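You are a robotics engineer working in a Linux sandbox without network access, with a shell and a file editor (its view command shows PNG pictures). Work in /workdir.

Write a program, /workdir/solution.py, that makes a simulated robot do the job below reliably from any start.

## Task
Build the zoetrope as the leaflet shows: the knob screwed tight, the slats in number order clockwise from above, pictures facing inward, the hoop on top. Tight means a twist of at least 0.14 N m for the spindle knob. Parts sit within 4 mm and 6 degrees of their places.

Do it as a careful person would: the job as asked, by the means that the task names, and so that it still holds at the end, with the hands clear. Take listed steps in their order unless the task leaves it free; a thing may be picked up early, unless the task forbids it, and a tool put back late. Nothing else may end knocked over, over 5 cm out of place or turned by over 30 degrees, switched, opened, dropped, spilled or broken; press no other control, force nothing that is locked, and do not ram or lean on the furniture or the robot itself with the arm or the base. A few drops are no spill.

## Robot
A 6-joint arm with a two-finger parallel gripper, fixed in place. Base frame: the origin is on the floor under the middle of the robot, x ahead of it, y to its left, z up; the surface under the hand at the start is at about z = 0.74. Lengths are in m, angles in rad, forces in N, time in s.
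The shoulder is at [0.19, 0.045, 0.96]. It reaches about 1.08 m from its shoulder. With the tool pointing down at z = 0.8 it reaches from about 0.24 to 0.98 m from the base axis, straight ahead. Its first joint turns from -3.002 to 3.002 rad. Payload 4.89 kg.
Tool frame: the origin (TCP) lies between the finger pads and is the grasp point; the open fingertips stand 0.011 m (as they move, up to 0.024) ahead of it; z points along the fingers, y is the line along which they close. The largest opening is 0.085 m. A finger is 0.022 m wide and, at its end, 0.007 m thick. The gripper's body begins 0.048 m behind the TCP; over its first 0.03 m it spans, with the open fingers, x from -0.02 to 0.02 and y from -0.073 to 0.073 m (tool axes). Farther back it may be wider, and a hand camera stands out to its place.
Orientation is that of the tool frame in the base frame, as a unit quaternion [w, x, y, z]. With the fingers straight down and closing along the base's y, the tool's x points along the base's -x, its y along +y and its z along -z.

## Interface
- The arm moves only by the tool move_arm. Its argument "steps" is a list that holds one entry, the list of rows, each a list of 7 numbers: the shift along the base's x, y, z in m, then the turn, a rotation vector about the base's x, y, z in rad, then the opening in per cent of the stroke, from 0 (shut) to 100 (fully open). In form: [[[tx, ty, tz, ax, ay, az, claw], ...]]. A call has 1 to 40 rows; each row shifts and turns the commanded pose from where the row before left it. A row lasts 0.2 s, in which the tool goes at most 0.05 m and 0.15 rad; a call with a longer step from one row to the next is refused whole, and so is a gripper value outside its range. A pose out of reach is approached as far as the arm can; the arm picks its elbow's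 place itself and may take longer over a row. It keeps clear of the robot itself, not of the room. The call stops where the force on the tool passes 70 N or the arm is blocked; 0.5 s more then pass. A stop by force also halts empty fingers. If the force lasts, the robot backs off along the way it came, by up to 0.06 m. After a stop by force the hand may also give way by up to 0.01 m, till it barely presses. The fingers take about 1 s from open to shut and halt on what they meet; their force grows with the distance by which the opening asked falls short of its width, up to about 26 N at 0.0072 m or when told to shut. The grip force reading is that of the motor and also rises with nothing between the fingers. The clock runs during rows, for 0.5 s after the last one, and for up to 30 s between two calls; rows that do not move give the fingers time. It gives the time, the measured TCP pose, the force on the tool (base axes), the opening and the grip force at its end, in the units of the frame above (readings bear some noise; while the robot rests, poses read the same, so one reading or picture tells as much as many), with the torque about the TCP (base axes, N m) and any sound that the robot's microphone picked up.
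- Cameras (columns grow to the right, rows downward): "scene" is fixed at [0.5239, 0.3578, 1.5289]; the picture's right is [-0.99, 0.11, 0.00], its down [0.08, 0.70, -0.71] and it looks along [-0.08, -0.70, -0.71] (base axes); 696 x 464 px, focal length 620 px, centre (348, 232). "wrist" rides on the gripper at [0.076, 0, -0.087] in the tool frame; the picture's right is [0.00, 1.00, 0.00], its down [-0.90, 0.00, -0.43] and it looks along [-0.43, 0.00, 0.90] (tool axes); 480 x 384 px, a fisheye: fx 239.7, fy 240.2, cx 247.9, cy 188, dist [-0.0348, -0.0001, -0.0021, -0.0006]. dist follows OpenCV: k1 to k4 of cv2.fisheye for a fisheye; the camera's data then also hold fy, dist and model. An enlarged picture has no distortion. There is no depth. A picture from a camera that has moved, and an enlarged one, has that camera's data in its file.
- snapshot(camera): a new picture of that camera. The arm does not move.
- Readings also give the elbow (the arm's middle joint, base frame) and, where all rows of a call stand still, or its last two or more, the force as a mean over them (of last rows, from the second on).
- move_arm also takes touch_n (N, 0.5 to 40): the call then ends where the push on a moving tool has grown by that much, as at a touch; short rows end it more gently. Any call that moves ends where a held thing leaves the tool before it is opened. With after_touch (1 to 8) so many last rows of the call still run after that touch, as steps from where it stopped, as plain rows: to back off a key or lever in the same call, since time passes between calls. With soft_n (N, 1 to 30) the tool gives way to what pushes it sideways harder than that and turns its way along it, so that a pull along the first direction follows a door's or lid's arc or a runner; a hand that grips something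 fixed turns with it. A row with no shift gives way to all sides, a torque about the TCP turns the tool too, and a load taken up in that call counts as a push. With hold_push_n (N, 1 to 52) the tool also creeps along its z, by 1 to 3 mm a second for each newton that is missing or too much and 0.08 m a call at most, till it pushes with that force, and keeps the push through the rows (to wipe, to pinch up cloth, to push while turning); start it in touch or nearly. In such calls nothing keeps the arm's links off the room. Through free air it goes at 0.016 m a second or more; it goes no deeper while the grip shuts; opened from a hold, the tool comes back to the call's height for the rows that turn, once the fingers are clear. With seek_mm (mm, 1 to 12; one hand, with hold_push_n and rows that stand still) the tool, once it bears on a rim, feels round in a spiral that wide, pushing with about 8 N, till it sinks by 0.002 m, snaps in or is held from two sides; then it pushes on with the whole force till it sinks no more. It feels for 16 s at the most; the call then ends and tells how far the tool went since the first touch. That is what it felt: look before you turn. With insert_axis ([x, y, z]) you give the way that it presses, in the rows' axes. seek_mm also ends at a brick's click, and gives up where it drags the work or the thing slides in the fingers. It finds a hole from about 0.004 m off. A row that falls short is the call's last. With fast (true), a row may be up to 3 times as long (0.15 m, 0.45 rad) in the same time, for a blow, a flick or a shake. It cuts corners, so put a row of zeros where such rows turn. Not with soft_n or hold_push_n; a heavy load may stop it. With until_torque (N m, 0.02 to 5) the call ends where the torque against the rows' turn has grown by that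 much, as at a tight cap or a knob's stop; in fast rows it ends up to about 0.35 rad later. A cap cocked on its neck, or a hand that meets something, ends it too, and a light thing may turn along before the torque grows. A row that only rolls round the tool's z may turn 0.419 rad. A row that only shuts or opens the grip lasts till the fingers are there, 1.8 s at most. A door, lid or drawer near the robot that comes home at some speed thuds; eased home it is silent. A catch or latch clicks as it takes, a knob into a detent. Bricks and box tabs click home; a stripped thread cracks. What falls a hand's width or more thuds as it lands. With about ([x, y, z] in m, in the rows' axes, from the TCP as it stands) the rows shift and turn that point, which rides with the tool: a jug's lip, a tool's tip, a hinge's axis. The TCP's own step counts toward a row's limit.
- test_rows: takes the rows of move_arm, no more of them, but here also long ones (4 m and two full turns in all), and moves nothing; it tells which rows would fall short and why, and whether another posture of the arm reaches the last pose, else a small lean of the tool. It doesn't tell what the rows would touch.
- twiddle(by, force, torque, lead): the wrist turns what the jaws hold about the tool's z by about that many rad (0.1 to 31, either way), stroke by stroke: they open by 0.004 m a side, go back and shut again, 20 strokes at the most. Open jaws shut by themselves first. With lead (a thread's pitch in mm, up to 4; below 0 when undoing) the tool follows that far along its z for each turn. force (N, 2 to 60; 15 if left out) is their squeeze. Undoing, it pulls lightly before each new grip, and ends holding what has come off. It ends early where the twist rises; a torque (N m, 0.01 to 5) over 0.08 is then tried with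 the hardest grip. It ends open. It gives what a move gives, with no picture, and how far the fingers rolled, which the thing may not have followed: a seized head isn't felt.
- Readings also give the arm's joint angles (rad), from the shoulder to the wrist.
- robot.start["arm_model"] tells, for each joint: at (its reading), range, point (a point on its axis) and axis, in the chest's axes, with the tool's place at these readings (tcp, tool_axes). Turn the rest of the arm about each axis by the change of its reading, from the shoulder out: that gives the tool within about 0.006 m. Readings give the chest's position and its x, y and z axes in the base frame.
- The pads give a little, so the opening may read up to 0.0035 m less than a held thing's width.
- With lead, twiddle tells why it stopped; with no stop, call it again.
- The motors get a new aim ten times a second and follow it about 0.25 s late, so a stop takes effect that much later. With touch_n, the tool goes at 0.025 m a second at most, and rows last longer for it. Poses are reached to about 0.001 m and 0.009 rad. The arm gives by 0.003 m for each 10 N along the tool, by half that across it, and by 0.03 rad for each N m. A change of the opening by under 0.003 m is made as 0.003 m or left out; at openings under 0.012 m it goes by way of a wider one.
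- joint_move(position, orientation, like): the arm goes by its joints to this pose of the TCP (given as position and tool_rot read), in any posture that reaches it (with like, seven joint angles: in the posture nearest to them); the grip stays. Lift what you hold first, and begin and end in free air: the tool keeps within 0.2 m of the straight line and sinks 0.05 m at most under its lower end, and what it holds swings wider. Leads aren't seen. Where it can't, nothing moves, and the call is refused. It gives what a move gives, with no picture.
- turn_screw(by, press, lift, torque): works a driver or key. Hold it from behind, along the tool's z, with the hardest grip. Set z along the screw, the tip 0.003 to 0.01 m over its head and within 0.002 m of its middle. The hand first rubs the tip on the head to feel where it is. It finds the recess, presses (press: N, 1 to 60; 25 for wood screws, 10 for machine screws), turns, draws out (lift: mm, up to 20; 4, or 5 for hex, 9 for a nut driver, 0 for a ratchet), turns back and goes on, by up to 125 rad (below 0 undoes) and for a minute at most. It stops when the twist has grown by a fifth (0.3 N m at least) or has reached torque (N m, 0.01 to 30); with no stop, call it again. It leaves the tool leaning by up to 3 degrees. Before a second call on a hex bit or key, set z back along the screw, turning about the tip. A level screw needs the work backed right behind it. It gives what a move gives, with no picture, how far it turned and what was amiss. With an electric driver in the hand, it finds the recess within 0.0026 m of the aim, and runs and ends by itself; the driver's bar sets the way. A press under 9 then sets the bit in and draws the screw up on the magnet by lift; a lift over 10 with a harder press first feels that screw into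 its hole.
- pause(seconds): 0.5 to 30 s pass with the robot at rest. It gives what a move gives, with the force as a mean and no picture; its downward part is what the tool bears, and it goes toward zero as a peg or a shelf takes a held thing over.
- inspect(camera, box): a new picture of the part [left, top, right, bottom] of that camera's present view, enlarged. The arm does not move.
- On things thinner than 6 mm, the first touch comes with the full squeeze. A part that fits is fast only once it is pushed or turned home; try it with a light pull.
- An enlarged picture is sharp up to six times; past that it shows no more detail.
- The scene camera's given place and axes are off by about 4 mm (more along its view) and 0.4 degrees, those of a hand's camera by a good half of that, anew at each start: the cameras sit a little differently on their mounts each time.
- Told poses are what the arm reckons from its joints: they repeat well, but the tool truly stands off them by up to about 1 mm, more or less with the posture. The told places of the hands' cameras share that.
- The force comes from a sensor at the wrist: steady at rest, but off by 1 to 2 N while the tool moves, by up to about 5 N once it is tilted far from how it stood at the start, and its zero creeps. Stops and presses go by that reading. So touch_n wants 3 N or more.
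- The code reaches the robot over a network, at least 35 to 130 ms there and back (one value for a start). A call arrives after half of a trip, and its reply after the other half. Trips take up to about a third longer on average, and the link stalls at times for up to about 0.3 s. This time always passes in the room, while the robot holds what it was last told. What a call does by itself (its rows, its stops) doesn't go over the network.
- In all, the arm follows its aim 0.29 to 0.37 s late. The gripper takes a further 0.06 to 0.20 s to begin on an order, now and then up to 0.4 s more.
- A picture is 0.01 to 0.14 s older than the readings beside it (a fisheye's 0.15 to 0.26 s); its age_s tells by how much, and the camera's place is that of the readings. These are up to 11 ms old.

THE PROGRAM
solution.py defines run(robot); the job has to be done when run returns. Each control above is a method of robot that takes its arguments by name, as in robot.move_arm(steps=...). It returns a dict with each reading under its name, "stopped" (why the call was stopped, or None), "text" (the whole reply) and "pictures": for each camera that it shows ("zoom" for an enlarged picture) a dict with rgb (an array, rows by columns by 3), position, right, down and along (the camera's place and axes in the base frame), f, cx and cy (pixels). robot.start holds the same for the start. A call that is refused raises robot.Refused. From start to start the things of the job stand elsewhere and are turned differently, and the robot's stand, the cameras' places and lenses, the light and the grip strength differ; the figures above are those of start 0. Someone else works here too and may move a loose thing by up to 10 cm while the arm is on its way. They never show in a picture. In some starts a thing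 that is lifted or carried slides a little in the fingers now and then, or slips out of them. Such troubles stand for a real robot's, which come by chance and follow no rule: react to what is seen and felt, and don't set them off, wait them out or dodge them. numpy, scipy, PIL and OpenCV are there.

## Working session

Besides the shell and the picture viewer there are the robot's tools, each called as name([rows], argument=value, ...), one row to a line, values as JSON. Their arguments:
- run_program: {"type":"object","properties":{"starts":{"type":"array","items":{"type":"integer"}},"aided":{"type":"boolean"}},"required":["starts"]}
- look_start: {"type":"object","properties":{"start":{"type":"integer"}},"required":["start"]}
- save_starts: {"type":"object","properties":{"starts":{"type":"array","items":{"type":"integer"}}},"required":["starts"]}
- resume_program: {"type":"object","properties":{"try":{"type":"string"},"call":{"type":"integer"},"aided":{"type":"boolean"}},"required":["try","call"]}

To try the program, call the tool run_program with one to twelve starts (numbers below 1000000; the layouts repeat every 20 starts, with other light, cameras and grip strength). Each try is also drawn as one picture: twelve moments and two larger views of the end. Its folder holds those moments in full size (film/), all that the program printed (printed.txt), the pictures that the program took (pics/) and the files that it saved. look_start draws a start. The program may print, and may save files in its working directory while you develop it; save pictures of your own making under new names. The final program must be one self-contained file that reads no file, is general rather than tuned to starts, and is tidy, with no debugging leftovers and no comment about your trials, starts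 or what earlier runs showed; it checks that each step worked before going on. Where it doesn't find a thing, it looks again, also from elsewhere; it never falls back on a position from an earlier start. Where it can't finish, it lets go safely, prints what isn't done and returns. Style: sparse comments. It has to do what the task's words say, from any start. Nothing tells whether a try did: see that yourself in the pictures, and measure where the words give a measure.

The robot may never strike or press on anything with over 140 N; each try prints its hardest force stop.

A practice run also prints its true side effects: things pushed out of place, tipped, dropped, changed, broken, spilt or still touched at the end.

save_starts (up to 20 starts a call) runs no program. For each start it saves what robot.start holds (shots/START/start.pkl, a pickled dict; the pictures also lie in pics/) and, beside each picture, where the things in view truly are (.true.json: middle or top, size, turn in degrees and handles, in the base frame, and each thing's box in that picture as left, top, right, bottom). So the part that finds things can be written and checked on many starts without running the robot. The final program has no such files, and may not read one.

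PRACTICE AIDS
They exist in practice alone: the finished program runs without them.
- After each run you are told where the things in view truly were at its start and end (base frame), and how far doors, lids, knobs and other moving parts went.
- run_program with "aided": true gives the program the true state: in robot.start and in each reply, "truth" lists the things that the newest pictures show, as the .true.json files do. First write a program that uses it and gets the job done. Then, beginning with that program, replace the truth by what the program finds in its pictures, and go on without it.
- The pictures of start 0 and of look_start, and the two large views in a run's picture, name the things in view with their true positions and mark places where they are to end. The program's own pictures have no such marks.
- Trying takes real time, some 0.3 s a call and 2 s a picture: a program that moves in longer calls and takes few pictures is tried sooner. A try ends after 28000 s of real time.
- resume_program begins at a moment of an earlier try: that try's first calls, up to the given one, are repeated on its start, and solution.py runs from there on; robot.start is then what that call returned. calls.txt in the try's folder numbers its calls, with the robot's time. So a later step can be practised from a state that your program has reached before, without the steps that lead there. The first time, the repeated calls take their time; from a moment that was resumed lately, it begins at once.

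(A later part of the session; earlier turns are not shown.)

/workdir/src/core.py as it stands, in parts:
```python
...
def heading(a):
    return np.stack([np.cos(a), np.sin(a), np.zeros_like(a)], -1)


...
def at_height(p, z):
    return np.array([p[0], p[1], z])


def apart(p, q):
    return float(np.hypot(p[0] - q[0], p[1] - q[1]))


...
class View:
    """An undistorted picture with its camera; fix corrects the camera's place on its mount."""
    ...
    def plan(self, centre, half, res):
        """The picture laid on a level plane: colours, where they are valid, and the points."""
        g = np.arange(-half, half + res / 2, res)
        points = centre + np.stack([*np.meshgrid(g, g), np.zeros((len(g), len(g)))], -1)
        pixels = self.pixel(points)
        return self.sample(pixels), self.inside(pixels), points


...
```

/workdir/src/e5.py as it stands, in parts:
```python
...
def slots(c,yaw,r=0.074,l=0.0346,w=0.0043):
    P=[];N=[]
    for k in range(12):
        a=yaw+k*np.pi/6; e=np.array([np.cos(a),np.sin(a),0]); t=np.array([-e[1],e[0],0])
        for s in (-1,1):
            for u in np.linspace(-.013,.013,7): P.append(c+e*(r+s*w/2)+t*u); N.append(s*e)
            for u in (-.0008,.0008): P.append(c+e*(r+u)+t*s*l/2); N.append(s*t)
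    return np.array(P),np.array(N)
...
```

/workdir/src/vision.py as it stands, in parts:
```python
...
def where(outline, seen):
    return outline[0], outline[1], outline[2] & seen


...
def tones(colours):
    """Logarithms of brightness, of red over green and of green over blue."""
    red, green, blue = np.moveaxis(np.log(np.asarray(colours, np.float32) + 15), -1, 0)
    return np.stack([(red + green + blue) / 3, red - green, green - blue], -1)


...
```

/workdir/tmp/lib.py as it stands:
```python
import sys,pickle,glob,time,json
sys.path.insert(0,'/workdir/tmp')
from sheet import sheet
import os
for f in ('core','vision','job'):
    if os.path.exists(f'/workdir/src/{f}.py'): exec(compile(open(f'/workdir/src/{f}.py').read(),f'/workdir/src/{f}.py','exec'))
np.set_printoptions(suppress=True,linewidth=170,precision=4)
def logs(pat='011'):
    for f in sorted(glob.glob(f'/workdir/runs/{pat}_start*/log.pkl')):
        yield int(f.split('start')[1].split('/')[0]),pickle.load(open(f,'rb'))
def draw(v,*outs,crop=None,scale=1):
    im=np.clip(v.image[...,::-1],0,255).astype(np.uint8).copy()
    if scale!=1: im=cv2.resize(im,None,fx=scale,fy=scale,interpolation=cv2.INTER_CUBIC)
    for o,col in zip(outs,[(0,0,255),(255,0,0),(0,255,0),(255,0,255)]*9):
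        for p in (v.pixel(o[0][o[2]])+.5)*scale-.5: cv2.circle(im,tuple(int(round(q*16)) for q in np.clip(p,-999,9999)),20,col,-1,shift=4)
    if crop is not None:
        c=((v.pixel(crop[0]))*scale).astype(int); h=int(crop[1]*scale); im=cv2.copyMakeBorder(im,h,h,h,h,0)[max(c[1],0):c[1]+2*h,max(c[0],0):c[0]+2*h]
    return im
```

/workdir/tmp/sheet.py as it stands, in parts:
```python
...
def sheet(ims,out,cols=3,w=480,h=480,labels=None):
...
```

```bash
cd /workdir && cat src/e8.py && cat src/e5.py && cat src/e4.py
```

```text
import pickle
def run(robot):
    a=Arm(robot); LOG=[]; sc=robot.start['pictures']['scene']
    def pic(tag,P,r): LOG.append(dict(hand_picture(a,around(P,r)),tag=tag,p=a.p,R=a.R,at=P)); return View(LOG[-1],fix)
    s,H=find_round(View(sc),np.array([.35,-.3,0]),0.7,redness,[(0.086,0.3),(0.063,-0.3)]); print(s,H)
    D=np.array([t['centre'] for t in robot.start['truth'] if t['name']=='drum floor'][0])+[0,0,0.004]
    fix=np.zeros(6); V=[]; yaw=-0.8
    a.go((at_height(a.p,1.0),a.R),(D+[0,0,.15],down(yaw)),step=.09)
    for dy,off in ((-1.3,0.03),(1.3,0.03),(0,0.0)):
        a.go((D+[0,0,0.11]-off*heading(yaw+dy+np.pi/2)*np.sign(dy),down(yaw+dy)),step=0.09,rest=2); V.append(pic('drum',D,0.1))
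    c,y,sh=find_drum(V[0],D); fix,c,y,sh=calibrate(V,c,y); fix[:3]+=V[0].told[1].T@UP*(0.766-c[2]); print(fix,sh)
    a.go((at_height(a.p,0.95),a.R),(at_height(H+[0.05,0.03,0],0.95),down(-2.4)),step=.09,rest=2); v=pic('hoop',H,0.12)
    top=at_height(H,0.762); s,d=search([v],lambda _:join(circle(top,0.086),circle(top,0.063)),0.03,0.002); top=top+d
    o,s1=fit([v],lambda x,_:circle(at_height(x,.762),x[2],n=90),[*top[:2],0.086],[.005]*3,(6,4,2,2),LESS_RED)
    i,s2=fit([v],lambda x,_:circle(at_height(x,.762),x[2],n=90),[*top[:2],0.063],[.005]*3,(6,4,2,2),-LESS_RED); print(o,s1,i,s2)
    e=heading(0.0); G=at_height(o,0.749+0.024)+0.0745*e; R=down(-np.pi/2)
    a.go((G+[0,0,0.06],R),opening=0.04); a.go((G+[0,0,0.02],R)); print(a.feel(G,R,5)); print(a.grip(0),a.p)
    a.go((G+[0,0,0.1],R),rest=3); print(a.width,a.force,a.reply['wrist_torque']); pic('held',a.p-0.0745*e-[0,0,.012],0.1)
    P=np.array([0.5,-0.3,1.1]); a.go((P,R))
    R2=turn([1.4,0,0])@R
    print(a.go((P,R2),rest=3),a.reply['text']); 
    C=P+R2@(R.T@(-0.0745*e))+0.02*R2[:,2]; u,w=View(sc).pixel(C); 
    for h in (90,): robot.inspect(camera='scene',box=[int(max(0,u-h)),int(max(0,w-h)),int(u+h),int(w+h)])
    robot.snapshot(camera='scene')
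    pickle.dump(LOG,open('log.pkl','wb'))
FIX=np.array([1.66e-3,9e-5,-7.6e-4,3.15e-3,-1.7e-3,-6.7e-4])
def slots(c,yaw,r=0.074,l=0.0346,w=0.0043):
    P=[];N=[]
    for k in range(12):
        a=yaw+k*np.pi/6; e=np.array([np.cos(a),np.sin(a),0]); t=np.array([-e[1],e[0],0])
        for s in (-1,1):
            for u in np.linspace(-.013,.013,7): P.append(c+e*(r+s*w/2)+t*u); N.append(s*e)
            for u in (-.0008,.0008): P.append(c+e*(r+u)+t*s*l/2); N.append(s*t)
    return np.array(P),np.array(N)
def fitdrum(c,x):
    v=View(c,FIX); x=np.array(x)
    ys=np.radians(np.arange(-15,15,.5))+x[3]
    def sc(y):
        P,N=slots(x[:3],y); return np.mean(v.at(v.px(P+N*.001)[None])-v.at(v.px(P-N*.001)[None]))
    x[3]=max(ys,key=sc)
    for reach in (6,4,2,2):
        P,N=slots(x[:3],x[3]); q,n,m=edges(v,P,N,reach,1)
        s=least_squares(lambda y:np.sum((v.px(slots(y[:3],y[3])[0])-q)*n,1)*(m>10),x,loss='cauchy',f_scale=0.3,x_scale=1e-3); x=s.x
    print('drum',np.round(x,5)); return x
def run(robot):
    t0=time.time()
    a=Arm(robot); S=np.array([0.332,-0.41,0.8225])
    a.claw=50
    a.go([*a.p[:2],0.93]); 
    ry=np.radians(-137); row=np.array([np.cos(ry),np.sin(ry),0]); nrm=np.array([np.sin(ry),-np.cos(ry),0])
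    P=np.array([0.211,-0.625,0.838])
    a.go(P+nrm*0.03+[0,0,0.06],down(ry+np.pi/2),claw=100); zoomat(a,P-[0,0,0.04],0.06,'face')
    a.go(P+[0,0,0.05],down(ry),claw=25); zoomat(a,P-[0,0,0.02],0.04,'edge')
    a.go(P+[0,0,0.0]); zoomat(a,P-[0,0,0.02],0.04,'edge')
    brief(a.go(claw=0,hold=4)); zoomat(a,P-[0,0,0.035],0.05,'held0')
    off=a.p-[P[0],P[1],0.748]
    a.go(a.p+[0,0,0.02],v=0.01); a.go(a.p+[0,0,0.10])
    print('t',time.time()-t0)
    a.go([*S[:2],0.97])
    x=fitdrum(zoomat(a,S,0.1,'drum'),[*S,np.radians(-57)])
    k=round((ry+np.pi/2-x[3])/(np.pi/6)); ang=x[3]+k*np.pi/6
    e=np.array([np.cos(ang),np.sin(ang),0]); t=np.array([-e[1],e[0],0]); R=down(ang-np.pi/2)
    T=x[:3]+0.074*e+[0,0,off[2]]
    a.go(T+[0,0,0.03],R); zoomat(a,T-[0,0,off[2]-0.02],0.03,'over'); zoomat(a,T-[0,0,off[2]-0.05],0.06,'over'); zoomat(a,S,0.1,'drum')
    c=robot.start['pictures'].get('scene') or a.snap('scene'); u,v=proj(c,T-[0,0,0.04]); a.zoom([u-58,v-39,u+58,v+39],'scene','side')
    print('t',time.time()-t0)
    for dr,dt in ((0,0),(.001,0),(-.001,0),(.002,0),(-.002,0),(0,.001),(0,-.001),(0,.002),(0,0)):
        Q=T+dr*e+dt*t
        a.go(Q+[0,0,0.004],R)
        d=a.p-T
        rows=[[0,0,-0.001,0,0,0,0]]*14
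        r=a.take(robot.move_arm(steps=[rows],touch_n=4)); d2=a.p-T
        print('TRY',dr,dt,'from',np.round([d@e*1e3,d@t*1e3,d[2]*1e3],2),'to',np.round([d2@e*1e3,d2@t*1e3,d2[2]*1e3],2),r['contact_force'],r['wrist_torque'],bool(r['stopped']))
        if (dr,dt)==(0,0): zoomat(a,T-[0,0,off[2]-0.02],0.05,'in')
        a.go([*a.p[:2],T[2]+0.004],v=0.005)
        x2=fitdrum(zoomat(a,S,0.1,'drum'),x) if dt else x
    print('t',time.time()-t0)
    save()
def run(robot):
    a=Arm(robot)
    S=np.array([0.33205,-0.4100]); R=down(-0.9)
    a.go([0.35,-0.35,0.93],R); a.go([0.35,-0.35,0.90],R)
    def step(d,n=1):
        r=a.take(robot.move_arm(steps=[[[*d,0,0,0,a.claw]]+[[0,0,0,0,0,0,a.claw]]*n])); print('step',d,r['position'],r['tool_rot'],r['joint angles'])
    for d in [[0,0,0]]+[[0.0002,0,0]]*6+[[-0.0002,0,0]]*8+[[0,0.0005,0]]*3+[[0,-0.0005,0]]*4+[[0,0,0.0005]]*3+[[0,0,-0.0005]]*4: step(d)
    def ring(xy,z0,h,dia,grip,seat,tag):
        zt=z0+grip+0.024
        a.go([*a.p[:2],0.93]); a.go([*xy,0.93],R,claw=(dia+0.016)/0.085*100)
        a.go([*xy,zt+0.02],R); a.go([*xy,zt],R,v=0.01)
        brief(a.go(claw=0,hold=5))
        a.go([*a.p[:2],0.93]); a.go([*S,0.93],R)
        off=zt-z0
        a.go([*S,0.861+off+0.006],R)
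        zoomat(a,np.array([*S,0.865]),0.03,tag)
        brief(a.go([*S,seat+off-0.002],R,touch_n=5,v=0.02))
        print(tag,'bottom at',a.p[2]-off,'seat',seat)
        brief(a.go(claw=(dia+0.01)/0.085*100,hold=3))
        a.go([*a.p[:2],0.93])
    ring([0.42986,-0.28332],0.748,0.03,0.032,0.016,0.760,'col')
    ring([0.49094,-0.3307],0.748,0.008,0.024,0.001,0.790,'collar')
    ring([0.67904,-0.23948],0.748,0.009,0.028,0.001,0.798,'bearing')
    ring([0.5309,-0.1091],0.748,0.029,0.032,0.019,0.807,'drum')
    ring([0.6878,-0.1563],0.748,0.008,0.024,0.001,0.836,'collar')
    zoomat(a,np.array([*S,0.83]),0.1,'stack')
    xy=[0.7009,-0.31245]; zt=0.740+0.007+0.024
    a.go([*xy,0.93],R,claw=55); a.go([*xy,zt+0.02],R); a.go([*xy,zt],R,v=0.01)
    brief(a.go(claw=0,hold=5))
    a.go([*a.p[:2],0.93]); a.go([*S,0.93],R); off=zt-0.74
    a.go([*S,0.861+off+0.006],R)
    zoomat(a,np.array([*S,0.865]),0.03,'knob')
    brief(a.go([*S,0.85+off],R,touch_n=4,v=0.001))
    print('knob bottom',a.p[2]-off)
    for i in range(4):
        r=a.take(robot.twiddle(by=25,force=15,torque=0.2,lead=1.25)); brief(r); print('knob bottom',a.p[2]-off,r['clock'],[k for k in r])
        zoomat(a,np.array([*S,0.86]),0.03,'knob')
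    save()
```

View /workdir/start0/pics/000_scene.png

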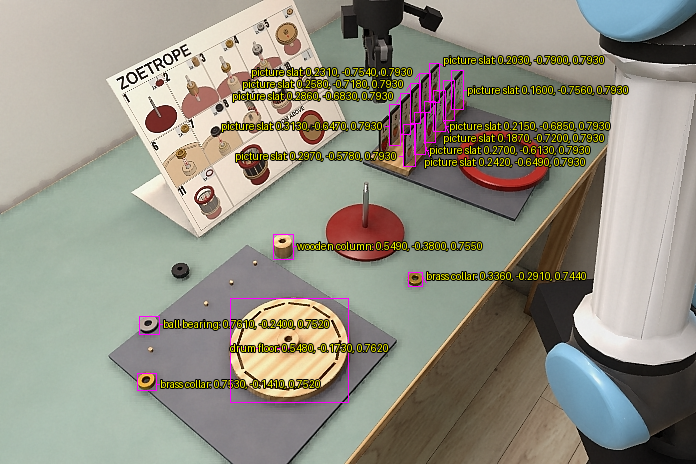

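```bash
cd /workdir && ls tmp runs shots/0 shots/0/pics && nproc && free -g | head -2 && cat tmp/sheet.py && cat tmp/big.py | head -60
```

```text
runs:
002_start1
003_start8
004_start8
005_start8
006_start8
007_start8
008_start8
009_start8
010_start15
010_start16
010_start4
010_start7
011_start22
011_start24
011_start25
011_start26
011_start29
011_start30
011_start31
011_start33
011_start34
011_start37
011_start38
011_start39
012_start25
012_start38
013_start0

shots/0:
pics
start.pkl

shots/0/pics:
000_scene.json
000_scene.png
000_scene.true.json
000_wrist.json
000_wrist.png
000_wrist.true.json

tmp:
a.png
b.png
big.pkl
big.py
cal.py
fix.pkl
geo.py
lib.py
m0.png
m1.png
m2.png
m3.png
mont.py
sheet.py
t1.py
t10.py
t2.py
t3.py
t4.py
t5.py
t6.py
t7.py
t8.py
t9.py
2
               total        used        free      shared  buff/cache   available
Mem:               3           0           3           0           0           3
import sys,cv2,numpy as np,glob
def sheet(ims,out,cols=3,w=480,h=480,labels=None):
    o=np.zeros((h*((len(ims)+cols-1)//cols),w*cols,3),np.uint8)
    for i,im in enumerate(ims):
        s=min(w/im.shape[1],h/im.shape[0])
        if abs(s-1)>1e-6: im=cv2.resize(im,None,fx=s,fy=s,interpolation=cv2.INTER_AREA if s<1 else cv2.INTER_CUBIC)
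        im=im[:h,:w].copy()
        if labels: cv2.putText(im,str(labels[i]),(3,14),0,0.45,(0,0,255),1)
        o[i//cols*h:i//cols*h+im.shape[0],i%cols*w:i%cols*w+im.shape[1]]=im
    cv2.imwrite(out,o)
if __name__=='__main__':
    cols,w,h=map(int,sys.argv[1].split(',')); f=sys.argv[2:]
    sheet([cv2.imread(x) for x in f],'/workdir/tmp/a.png',cols,w,h,[x.split('/')[-1][:-4] for x in f])
import sys,json; sys.path.insert(0,'/workdir/src')
from vis0 import *
from sheet import sheet
def topmap(v,x0,x1,y0,y1,z,res):
    X,Y=np.meshgrid(np.arange(x0,x1,res),np.arange(y0,y1,res)); P=np.stack([X,Y,np.full_like(X,z)],-1)
    uv=v.px(P); ok=((P-v.p)@v.A[:,2]>0.05)&(uv[...,0]>0)&(uv[...,1]>0)&(uv[...,0]<v.rgb.shape[1]-1)&(uv[...,1]<v.rgb.shape[0]-1)
    return v.at(uv),ok,P
def rim(F,ok,r,d,lim,n=24):
    S=np.zeros_like(F); h,w=F.shape
    def sh(A,dx,dy): return cv2.warpAffine(A,np.float32([[1,0,-dx],[0,1,-dy]]),(w,h))
    okf=ok.astype(np.float32)
    for a in np.arange(n)*2*np.pi/n:
        c,s=np.cos(a),np.sin(a)
        S+=np.clip((sh(F,(r-d)*c,(r-d)*s)-sh(F,(r+d)*c,(r+d)*s))/lim,-1,1)*sh(okf,(r+d)*c,(r+d)*s)*sh(okf,(r-d)*c,(r-d)*s)
    return S/n
out={}
for s in range(20):
    d=pickle.load(open(f'shots/{s}/start.pkl','rb')); v=View(d['pictures']['scene']); res=0.003
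    T,ok,P=topmap(v,-0.4,1.1,-1.1,0.7,0.757,res); sm=T.sum(-1)+30
    red=(T[...,0]-T[...,1])/sm-np.maximum(T[...,1]-T[...,2],0)/sm; wood=np.minimum((T[...,0]-T[...,2])/sm,2*(T[...,1]-T[...,2])/sm)
    def best(S):
        S=cv2.GaussianBlur(S,(0,0),1.5); i=np.unravel_index(S.argmax(),S.shape); p=P[i]; m=S[i]; S[np.linalg.norm(P-p,axis=-1)<0.1]=0; return p[:2],m,S.max()
    b=best(rim(red,ok,0.07/res,0.009/res,0.12)); h=best((rim(red,ok,0.086/res,0.010/res,0.12)-rim(red,ok,0.063/res,0.010/res,0.12))/2); w=best(rim(wood,ok,0.087/res,0.009/res,0.08))
    th=json.load(open(f'shots/{s}/pics/000_scene.true.json'))['things']+json.load(open(f'shots/{s}/pics/000_wrist.true.json'))['things']
    D=np.array([t['centre'][:2] for t in th if t['name']=='drum floor'][0])
    sl=np.unique([t['centre'][:2] for t in th if 'slat' in t['name']],axis=0); ry=np.radians([t['yaw'] for t in th if 'slat' in t['name']][0])
    u=-np.array([np.cos(ry),np.sin(ry)]); n=np.array([u[1],-u[0]]); loc=lambda p:np.round([(p-b[0])@u,(p-b[0])@n],2)
    f=lambda r:f'{np.round(r[0],3)} {r[1]:.2f}/{r[2]:.2f}'
    print(s,'B',f(b),'H',f(h),'D',f(w),'err',round(np.linalg.norm(w[0]-D),3),'| drum',loc(D),'hoop',loc(h[0]),'rack',loc(sl.mean(0)),'hoop az',round(np.degrees(np.arctan2(h[0][1],h[0][0]))), 'far slat',round(np.linalg.norm(sl,axis=1).max(),2))
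    out[s]=dict(B=b[0],H=h[0],D=D,rack=sl.mean(0),ry=ry,small=[loc(np.array(t['centre'][:2])) for t in th if t['name'] in('wooden column','brass collar','ball bearing')])
A=np.concatenate([o['small'] for o in out.values()]); print(A.min(0),A.max(0))
pickle.dump(out,open('tmp/big.pkl','wb'))
```

```bash
cd /workdir && cat > tmp/u1.py <<'E'
from lib import *
big=pickle.load(open('tmp/big.pkl','rb'))
def second(view,centre,half,shade,rims):
    res, gap = 0.004, 0.009
    colours, valid, points = view.plan(at_height(centre, 0.757), half, res)
    field, score = np.where(valid, shade(tones(colours)), np.nan).astype(np.float32), 0
    for radius, rise in rims:
        for way in heading(np.arange(24) * np.pi / 12):
            inner, outer = (cv2.warpAffine(field, np.column_stack([np.eye(2), -way[:2] * r / res]), field.shape,
                                           borderValue=np.nan) for r in (radius - gap, radius + gap))
            score = score + np.nan_to_num(np.clip((inner - outer) / rise, -1, 1)) / (24 * len(rims))
    score = cv2.GaussianBlur(score, (0, 0), 1.2)
    p=points[np.unravel_index(score.argmax(), score.shape)]; m=score.max(); score[np.linalg.norm(points-p,axis=-1)<0.05]=0
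    return m,p,score.max()
for s in range(20):
    d=pickle.load(open(f'shots/{s}/start.pkl','rb')); v=View(d['pictures']['scene']); t=time.process_time()
    o=[second(v,np.array([.35,-.2,0]),0.8,*a) for a in ((redness,[(0.07,0.3)]),(redness,[(0.086,0.3),(0.063,-0.3)]),(woodness,[(0.087,0.2)]))]
    print(s,*[f'{m:.2f}/{m2:.2f} {apart(p,big[s][k])*1e3:.0f}mm |' for (m,p,m2),k in zip(o,'BHD')],round(time.process_time()-t,2),big[s]['B'],big[s]['H'],big[s]['D'],d['position'])
E
python3 tmp/u1.py; cat tmp/t6.py | head -50; cat src/e6.py
```

```text
0 0.97/0.34 4mm | 0.86/0.26 0mm | 0.90/0.81 4mm | 0.17 [ 0.407 -0.401] [ 0.11  -0.572] [ 0.548 -0.173] [0.3784, -0.5046, 0.9922]
1 0.96/0.39 2mm | 0.89/0.22 1mm | 0.74/0.70 5mm | 0.17 [ 0.398 -0.41 ] [ 0.122 -0.557] [ 0.61  -0.115] [0.4571, -0.1318, 1.0646]
2 0.53/0.33 4mm | 0.93/0.22 2mm | 0.94/0.62 12mm | 0.18 [ 0.365 -0.434] [ 0.014 -0.578] [ 0.513 -0.209] [0.4086, -0.4061, 1.0516]
3 0.97/0.33 2mm | 0.91/0.19 4mm | 0.87/0.58 12mm | 0.18 [ 0.368 -0.512] [ 0.029 -0.698] [ 0.512 -0.278] [0.5654, -0.2937, 1.0438]
4 0.98/0.28 2mm | 0.95/0.23 1mm | 0.97/0.82 10mm | 0.17 [ 0.335 -0.53 ] [ 0.089 -0.632] [ 0.507 -0.305] [0.1152, -0.4543, 1.0827]
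5 0.97/0.35 1mm | 0.93/0.20 1mm | 0.90/0.49 6mm | 0.17 [ 0.251 -0.485] [-0.085 -0.707] [ 0.431 -0.3  ] [0.3615, -0.2399, 1.0383]
6 0.97/0.33 1mm | 0.93/0.17 1mm | 0.95/0.87 4mm | 0.17 [ 0.401 -0.395] [ 0.134 -0.509] [ 0.552 -0.171] [-0.0568, -0.5863, 1.0901]
7 0.97/0.35 3mm | 0.88/0.20 2mm | 0.88/0.66 7mm | 0.18 [ 0.344 -0.458] [ 0.056 -0.56 ] [ 0.516 -0.195] [-0.015, -0.4907, 1.036]
8 0.96/0.34 1mm | 0.93/0.20 2mm | 0.86/0.73 16mm | 0.18 [ 0.311 -0.404] [-0.013 -0.602] [ 0.53  -0.109] [0.3836, -0.3923, 0.9866]
9 0.99/0.33 2mm | 0.87/0.22 1mm | 0.87/0.60 11mm | 0.18 [ 0.278 -0.458] [-0.073 -0.62 ] [ 0.439 -0.24 ] [0.0704, -0.4667, 1.0577]
10 0.98/0.31 2mm | 0.95/0.19 2mm | 0.96/0.76 1mm | 0.17 [ 0.374 -0.506] [ 0.116 -0.593] [ 0.513 -0.279] [0.2121, -0.4052, 1.0422]
11 0.96/0.36 1mm | 0.91/0.19 2mm | 0.72/0.51 3mm | 0.18 [ 0.671 -0.161] [ 0.536 -0.407] [0.671 0.089] [0.5405, 0.1481, 1.0715]
12 0.97/0.32 1mm | 0.90/0.24 2mm | 0.78/0.65 601mm | 0.18 [ 0.323 -0.548] [ 0.02 -0.74] [ 0.462 -0.331] [0.5052, -0.306, 1.0523]
13 0.98/0.36 4mm | 0.80/0.25 4mm | 0.85/0.68 7mm | 0.17 [ 0.404 -0.401] [ 0.101 -0.59 ] [ 0.562 -0.201] [0.3905, -0.2827, 1.0605]
14 0.97/0.38 1mm | 0.89/0.29 3mm | 0.85/0.74 19mm | 0.17 [ 0.311 -0.413] [-0.013 -0.617] [ 0.442 -0.209] [0.3931, -0.2736, 1.0779]
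15 0.97/0.34 1mm | 0.91/0.24 1mm | 0.85/0.72 6mm | 0.16 [ 0.257 -0.488] [-0.058 -0.671] [ 0.404 -0.262] [0.4578, -0.3889, 1.025]
16 0.98/0.35 2mm | 0.87/0.26 3mm | 0.92/0.56 6mm | 0.16 [ 0.308 -0.428] [-0.019 -0.557] [ 0.491 -0.201] [0.1591, -0.613, 1.0458]
17 0.98/0.36 2mm | 0.87/0.28 2mm | 0.89/0.68 0mm | 0.15 [ 0.305 -0.434] [ 0.032 -0.503] [ 0.434 -0.232] [-0.0397, -0.5589, 1.0128]
18 0.99/0.31 1mm | 0.90/0.21 1mm | 0.90/0.64 1mm | 0.16 [ 0.374 -0.437] [ 0.125 -0.527] [ 0.567 -0.18 ] [0.0351, -0.5724, 1.0401]
19 0.98/0.29 2mm | 0.94/0.19 1mm | 0.89/0.73 9mm | 0.16 [ 0.404 -0.395] [ 0.089 -0.515] [ 0.579 -0.137] [0.0726, -0.61, 1.0469]
from lib import *
FIX=pickle.load(open('/workdir/tmp/fix.pkl','rb'))
ims=[]
for s,L in logs():
    if s not in (22,24,31,34,37): continue
    V=[View(c,FIX[s]) for c in L['pics'] if c['tag'] in('survey','rackfar')]
    refs=[np.median(tones(v.sample(v.pixel(circle(at_height(c,z),r)[0]))),0) for v,c,z,r in ((V[0],L['B'],TABLE,0.095),(V[1],L['D'],MAT,0.105))]
    print(s,refs)
    for v in V:
        T=tones(cv2.GaussianBlur(v.image,(0,0),1.5))
        d=[np.linalg.norm((T-r)*[0.1,1,1],axis=-1) for r in refs]
        im=draw(v); ims.append(im.copy()) if v is V[2] else None
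        im[d[0]<0.06]=(0,160,0); im[(d[1]<0.06)&(d[1]<d[0])]=(200,0,0); ims.append(im)
    sl=np.array([t['centre'] for t in L['truth'] if 'slat' in t['name']]); yaw=np.radians([t['yaw'] for t in L['truth'] if 'slat' in t['name']][0])
    q=(sl-sl[0])@turn(yaw*UP); print(q[np.lexsort((q[:,0],q[:,1].round(2)))][:,:2].T*1e3)
sheet(ims,'/workdir/tmp/a.png',4,320,320)
import pickle,time
def rim(F,ok,r,d,lim,n=24):
    S=np.zeros_like(F); h,w=F.shape
    def sh(A,dx,dy): return cv2.warpAffine(A,np.float32([[1,0,-dx],[0,1,-dy]]),(w,h))
    okf=ok.astype(np.float32)
    for a in np.arange(n)*2*np.pi/n:
        c,s=np.cos(a),np.sin(a)
        S+=np.clip((sh(F,(r-d)*c,(r-d)*s)-sh(F,(r+d)*c,(r+d)*s))/lim,-1,1)*sh(okf,(r+d)*c,(r+d)*s)*sh(okf,(r-d)*c,(r-d)*s)
    return S/n
def run(robot):
    t0=time.time(); a=Arm(robot); LOG=[]; truth=robot.start['truth']
    T,ok,P=View(robot.start['pictures']['scene']).plan(np.array([0.35,-0.3,0.757]),0.7,0.004); sm=T.sum(-1)+30; res=0.004
    red=(T[...,0]-T[...,1])/sm-np.maximum(T[...,1]-T[...,2],0)/sm
    best=lambda S:P[np.unravel_index(cv2.GaussianBlur(S,(0,0),1.5).argmax(),S.shape)]
    B=best(rim(red,ok,0.07/res,0.009/res,0.12)); H=best(rim(red,ok,0.086/res,0.010/res,0.12)-rim(red,ok,0.063/res,0.010/res,0.12))
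    D=np.array([t['centre'] for t in truth if t['name']=='drum floor'][0])+[0,0,0.004]
    u=unit((D-H)*[1,1,0]); n=np.array([u[1],-u[0],0]); yaw=bearing_of(n)
    def pic(tag,P,r,**k): LOG.append(dict(hand_picture(a,around(P,r)),tag=tag,p=a.p,R=a.R,at=P,**k)); return View(LOG[-1])
    def go(*p,**k):
        ok=a.go(*p,**k)
        if not ok or abs(a.wrist(a.p,a.R)-a.joints[-1])>0.02: print(ok,np.round((a.p-p[-1][0])*1e3,1),np.round(rotvec_of(a.R@p[-1][1].T),4),round(a.wrist(a.p,a.R)-a.joints[-1],3),a.reply['clock'],round(time.time()-t0))
    go((at_height(B+0.2*u+0.04*n,1.15),down(yaw)),step=0.09,rest=2)
    for k in (0.03,0.36): v=pic('survey',B+k*u+0.05*n,0.24)
    T,ok,P=v.plan(at_height(B+0.33*u+0.08*n,0.755),0.2,0.002)
    L=np.log(T.max(-1).clip(0)+10); S=rim(-L,ok,0.015/0.002,0.005/0.002,0.7); K=best(S)
    for dy,off in ((-1.3,0.03),(1.3,0.03),(0,0.0)):
        go((D+[0,0,0.11]-off*heading(yaw+dy+np.pi/2)*np.sign(dy),down(yaw+dy)),step=0.09,rest=2); pic('drum',D,0.1)
    parts=[t for t in truth if t['name'] in ('wooden column','brass collar','ball bearing')]+[dict(name='knob',centre=K,tilt=-1)]
    for t in parts:
        C=np.array(t['centre'])
        for dy in (0,1.3) if t['tilt']>0 else (0,):
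            go((at_height(C,0.84),down(yaw+dy)),step=0.09,rest=2); pic('part',C,0.055,part=t)
    go((at_height(a.p,0.92),down(yaw)),(at_height(B,0.92),down(yaw)),step=0.09,rest=2); pic('base',at_height(B,0.77),0.095)
    sl=np.array([t['centre'] for t in truth if 'slat' in t['name']]); C=sl.mean(0)
    go((at_height(C-0.09*n,1.03),down(yaw)),step=0.09,rest=2); pic('rackfar',C-0.07*n,0.26)
    pic('rack',C,0.17)
    
    pickle.dump(dict(pics=LOG,truth=truth,B=B,H=H,D=D,K=K,u=u),open('log.pkl','wb')); print(time.time()-t0)
```

```bash
cd /workdir
cat > tmp/u2.py <<'E'
from lib import *
L=pickle.load(open('runs/009_start8/log.pkl','rb'))
print(type(L),[ (c.get('tag'),round(c['f'])) for c in L] if isinstance(L,list) else L.keys())
ims=[np.asarray(c['rgb'])[...,::-1] for c in L if c.get('tag') in('held0','over','in','side','drum')][:8]
sheet(ims,'/workdir/tmp/a.png',4,400,400)
E
python3 tmp/u2.py
```

```text
<class 'list'> [('face', 786), ('edge', 1004), ('edge', 685), ('held0', 596), ('drum', 484), ('over', 1394), ('over', 628), ('drum', 374), ('', 578), ('side', 3440), ('in', 728), ('drum', 307), ('drum', 303), ('drum', 309), ('in', 727)]
```

View /workdir/tmp/a.png

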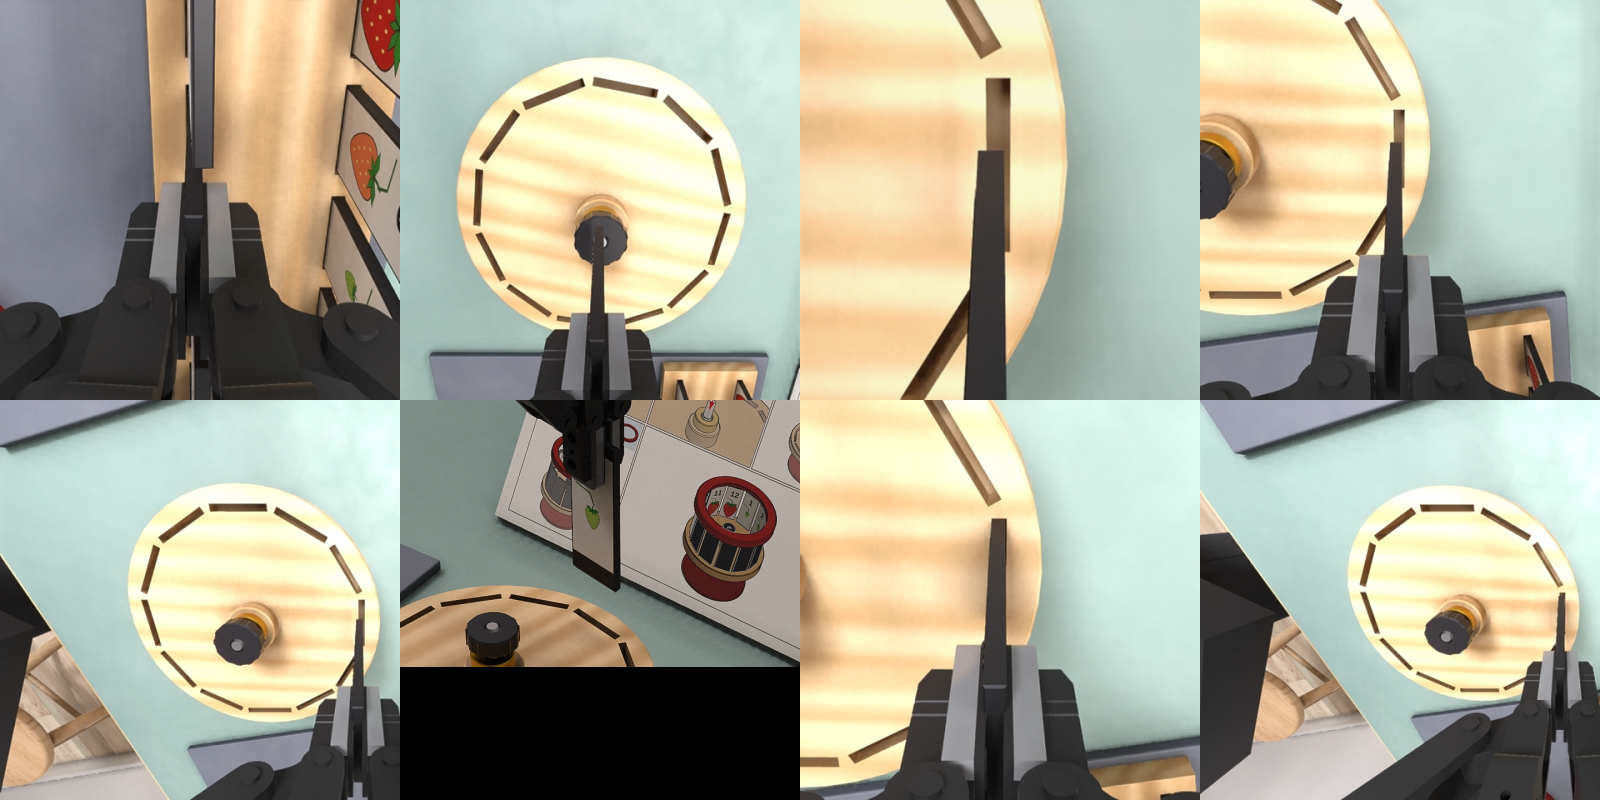

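```bash
cd /workdir && cat tmp/t7.py tmp/t8.py tmp/t9.py tmp/t10.py | cut -c1-260; python3 - <<'E'
import pickle,numpy as np,json,glob
big=pickle.load(open('/workdir/tmp/big.pkl','rb'))
for s in range(20):
    th=json.load(open(f'/workdir/shots/{s}/pics/000_scene.true.json'))['things']
    print(s,[(t['name'][:3]+t['name'][-3:],round(float(np.linalg.norm(np.array(t['centre'][:2])-big[s]['B'])),3),t.get('tilt')) for t in th if 'slat' not in t['name']])
E
```

```text
from lib import *
FIX=pickle.load(open('/workdir/tmp/fix.pkl','rb'))
ims=[]
for s,L in logs():
    if s not in (22,31,34): continue
    v=[View(c,FIX[s]) for c in L['pics'] if c['tag']=='rack'][0]
    rows=[]
    for t in L['truth']:
        if 'slat' not in t['name']: continue
        yaw=np.radians(t['yaw']); e=heading(yaw); n=heading(yaw-np.pi/2); C=np.array(t['centre'])
        if n@(v.p-C)<0: n=-n; e=-e
        r=np.cross(UP,n)
        X,Z=np.meshgrid(np.arange(-.024,.024,.0003),np.arange(.056,-.05,-.0003))
        rows.append(v.sample(v.pixel(C+.002*n+X[...,None]*r+Z[...,None]*UP))[...,::-1])
    print(t,np.degrees(bearing_of(n)))
    ims.append(np.hstack(rows))
cv2.imwrite('/workdir/tmp/a.png',np.vstack(ims))
from lib import *
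FIX=pickle.load(open('/workdir/tmp/fix.pkl','rb'))
ims=[];A=[]
for s,L in logs():
    if s not in FIX: continue
    P={t:[c for c in L['pics'] if c['tag']==t] for t in('survey','rackfar','rack')}
    S=[View(c,FIX[s]) for c in P['survey']]; G=ground_tones(S[0],at_height(L['B'],TABLE),S[1],at_height(L['D'],MAT))
    v=View(P['rackfar'][0],FIX[s]); t0=time.time()
    sc,c,f=rough_rack(Plan(v,G,at_height(P['rackfar'][0]['at'],0.79),0.36))
    sl=np.array([t['centre'] for t in L['truth'] if 'slat' in t['name']]); yaw=np.radians([t['yaw'] for t in L['truth'] if 'slat' in t['name']][0])
    q=sl@turn(yaw*UP); C=turn(yaw*UP)@((q.max(0)+q.min(0))/2); F=yaw-np.pi/2
    v=View(P['rack'][0],FIX[s]); t1=time.time()
    c2,f2=search_rack(v,c,f,range(12)); c2,f2,fits=fit_rack(v,c2,f2,range(12))
    M=np.array([number_scores(v,*fits[i][:2]) for i in range(12)]); num=linear_sum_assignment(-M)[1]
    own=M[np.arange(12),num]; M2=M.copy(); M2[np.arange(12),num]=-1
    mid={num[i]:fits[i][0]+0.045*fits[i][1][:,2] for i in range(12)}
    err=np.array([(mid[k]-sl[k])@slat_axes(F) for k in range(len(sl))])*1e3
    print(s,((c2-C)@slat_axes(F))[:2]*1e3,round(wrap(f2-F),3),min(f[2] for f in fits.values()).__round__(2),num+1,own.min().round(2),(own-M2.max(1)).min().round(2),np.abs(err).max(0)[:2].round(1),round(time.time()-t1,2))
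    x, z = np.meshgrid(np.arange(0.0135, -0.0136, -0.0005), np.arange(0.079, 0.056, -0.0005))
    A.append(np.hstack([v.sample(v.pixel(fits[i][0] + np.stack([x, np.full_like(x, 0.002), z], -1) @ fits[i][1].T)).mean(-1) for i in np.argsort(num)]))
A=A[:3]+[np.mean(A,0),np.hstack([np.pad(150-130*numeral(n),((7,A[0].shape[0]-38),(4,5)),constant_values=150) for n in range(1,13)])]
cv2.imwrite('/workdir/tmp/a.png',cv2.resize(np.vstack(A)*1.5,None,fx=2.5,fy=2.5).clip(0,255).astype(np.uint8))
from lib import *
FIX=pickle.load(open('/workdir/tmp/fix.pkl','rb'))
D=[]
for s,L in logs():
    if s not in FIX: continue
    v=View([c for c in L['pics'] if c['tag']=='rack'][0],FIX[s])
    sl=np.array([t['centre'] for t in L['truth'] if 'slat' in t['name']]); yaw=np.radians([t['yaw'] for t in L['truth'] if 'slat' in t['name']][0])
    q=sl@turn(yaw*UP); C=turn(yaw*UP)@((q.max(0)+q.min(0))/2); F=yaw-np.pi/2
    c2,f2,fits=fit_rack(v,at_height(C,MAT),F,range(12))
    x, z = np.meshgrid(np.arange(0.0135, -0.0136, -0.0005), np.arange(0.079, 0.056, -0.0005))
    D.append([-v.sample(v.pixel(fits[i][0] + np.stack([x, np.full_like(x, 0.002), z], -1) @ fits[i][1].T)).mean(-1) for i in np.argsort([4,9,5,11,2,7,10,3,6,1,8,12])])
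for hp in (0,2,3,4):
  for bl in (0,1.2):
    def f(a): return a-cv2.GaussianBlur(a,(0,0),hp) if hp else a
    out=[];mins=[]
    for ims in D:
        M=np.array([[cv2.matchTemplate(f(i),f(cv2.GaussianBlur(numeral(n),(0,0),bl) if bl else numeral(n)),cv2.TM_CCOEFF_NORMED).max() for n in range(1,13)] for i in ims])
        d=np.diag(M); S=d[:,None]+d[None]-M-M.T+9*np.eye(12); i=np.unravel_index(S.argmin(),S.shape); out.append((round(float(S.min()),2),int(i[0])+1,int(i[1])+1)); mins.append((d-(M-9*np.eye(12)).max(1)).min())
    print(hp,bl,sorted(out)[:3],np.round(min(mins),2),d.min().round(2))
from lib import *
fix=np.array([0.00114717,0.00329604,-0.00177487,0.00028799,-0.00795064,0.0081377])
L=pickle.load(open('runs/013_start0/log.pkl','rb'))
v=View(L[3],fix); w=View(L[4],fix)
def lip(c,r,side,v,axis=UP):
    o=circle(c,r,axis,120); d=((o[0]-c)*unit(v.p-o[0])).sum(1)/r; return where(o,side*d>0.0)
def prof(v,c,side):
    rr=np.arange(0.058,0.093,0.0002); P=np.array([v.sample(v.pixel(circle(c,r,n=120)[0])) for r in rr]); g=np.linalg.norm(np.gradient(P,axis=0),axis=-1)
    for k in range(0,120,15):
        h=g[:,k]; print(k*3,[(round(rr[i]*1e3,1),int(h[i])) for i in range(1,len(h)-1) if h[i]>h[i-1] and h[i]>h[i+1] and h[i]>2])
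c=np.array([0.1089,-0.5663,0.762]); print(v.p-c); prof(v,c,1)
import PIL.Image
j=json.load(open('runs/013_start0/pics/022_zoom.json')); im=np.array(PIL.Image.open('runs/013_start0/pics/022_zoom.png').convert('RGB'))
cv2.imwrite('tmp/a.png',cv2.resize((255*(im[50:400,130:560,::-1]/255.)**.6).astype(np.uint8),None,fx=3,fy=3,interpolation=cv2.INTER_CUBIC)); print(j)
0 [('wooumn', 0.144, 0), ('bralar', 0.433, 0), ('baling', 0.389, 0), ('druoor', 0.268, 0), ('bralar', 0.131, 0)]
1 [('wooumn', 0.174, 0), ('bralar', 0.427, 0), ('baling', 0.315, 0), ('druoor', 0.363, 0), ('bralar', 0.184, 0)]
2 [('wooumn', 0.504, 0), ('bralar', 0.325, 0), ('baling', 0.335, 0), ('druoor', 0.269, 0), ('bralar', 0.466, 35)]
3 [('wooumn', 0.204, 0), ('bralar', 0.39, 0), ('baling', 0.369, 0), ('druoor', 0.275, 0), ('bralar', 0.113, 0)]
4 [('wooumn', 0.25, 90), ('bralar', 0.398, 0), ('baling', 0.321, 26), ('druoor', 0.283, 0), ('bralar', 0.175, 0)]
5 [('wooumn', 0.548, 0), ('bralar', 0.401, 0), ('baling', 0.381, 33), ('druoor', 0.258, 0), ('bralar', 0.103, 0)]
6 [('wooumn', 0.102, 0), ('bralar', 0.391, 0), ('baling', 0.375, 33), ('druoor', 0.27, 0), ('bralar', 0.457, 0)]
7 [('wooumn', 0.16, 0), ('bralar', 0.315, 0), ('baling', 0.326, 28), ('druoor', 0.314, 0), ('bralar', 0.133, 35)]
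8 [('wooumn', 0.17, 0), ('bralar', 0.45, 0), ('baling', 0.402, 0), ('druoor', 0.367, 0), ('bralar', 0.194, 0)]
9 [('wooumn', 0.222, 0), ('bralar', 0.405, 0), ('baling', 0.34, 0), ('druoor', 0.271, 0), ('bralar', 0.12, 0)]
10 [('wooumn', 0.139, 0), ('bralar', 0.385, 0), ('baling', 0.392, 0), ('druoor', 0.266, 0), ('bralar', 0.284, 39)]
11 [('wooumn', 0.16, 0), ('bralar', 0.434, 0), ('baling', 0.414, 0), ('druoor', 0.25, 0), ('bralar', 0.159, 0)]
12 [('wooumn', 0.156, 0), ('bralar', 0.416, 0), ('baling', 0.361, 0), ('druoor', 0.258, 0), ('bralar', 0.282, 0)]
13 [('wooumn', 0.41, 0), ('bralar', 0.401, 0), ('baling', 0.299, 0), ('druoor', 0.255, 0), ('bralar', 0.131, 0)]
14 [('wooumn', 0.247, 0), ('bralar', 0.341, 0), ('baling', 0.385, 0), ('druoor', 0.242, 0), ('bralar', 0.205, 0)]
15 [('wooumn', 0.469, 20), ('bralar', 0.397, 0), ('baling', 0.368, 0), ('druoor', 0.27, 0), ('bralar', 0.363, 0)]
16 [('wooumn', 0.463, 90), ('bralar', 0.416, 0), ('baling', 0.316, 0), ('druoor', 0.292, 0), ('bralar', 0.131, 0)]
17 [('wooumn', 0.505, 0), ('bralar', 0.382, 0), ('baling', 0.364, 32), ('druoor', 0.24, 0), ('bralar', 0.201, 0)]
18 [('wooumn', 0.208, 0), ('bralar', 0.399, 0), ('baling', 0.343, 0), ('druoor', 0.321, 0), ('bralar', 0.187, 0)]
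19 [('wooumn', 0.406, 0), ('bralar', 0.35, 0), ('baling', 0.315, 0), ('druoor', 0.312, 0), ('bralar', 0.178, 0)]
```

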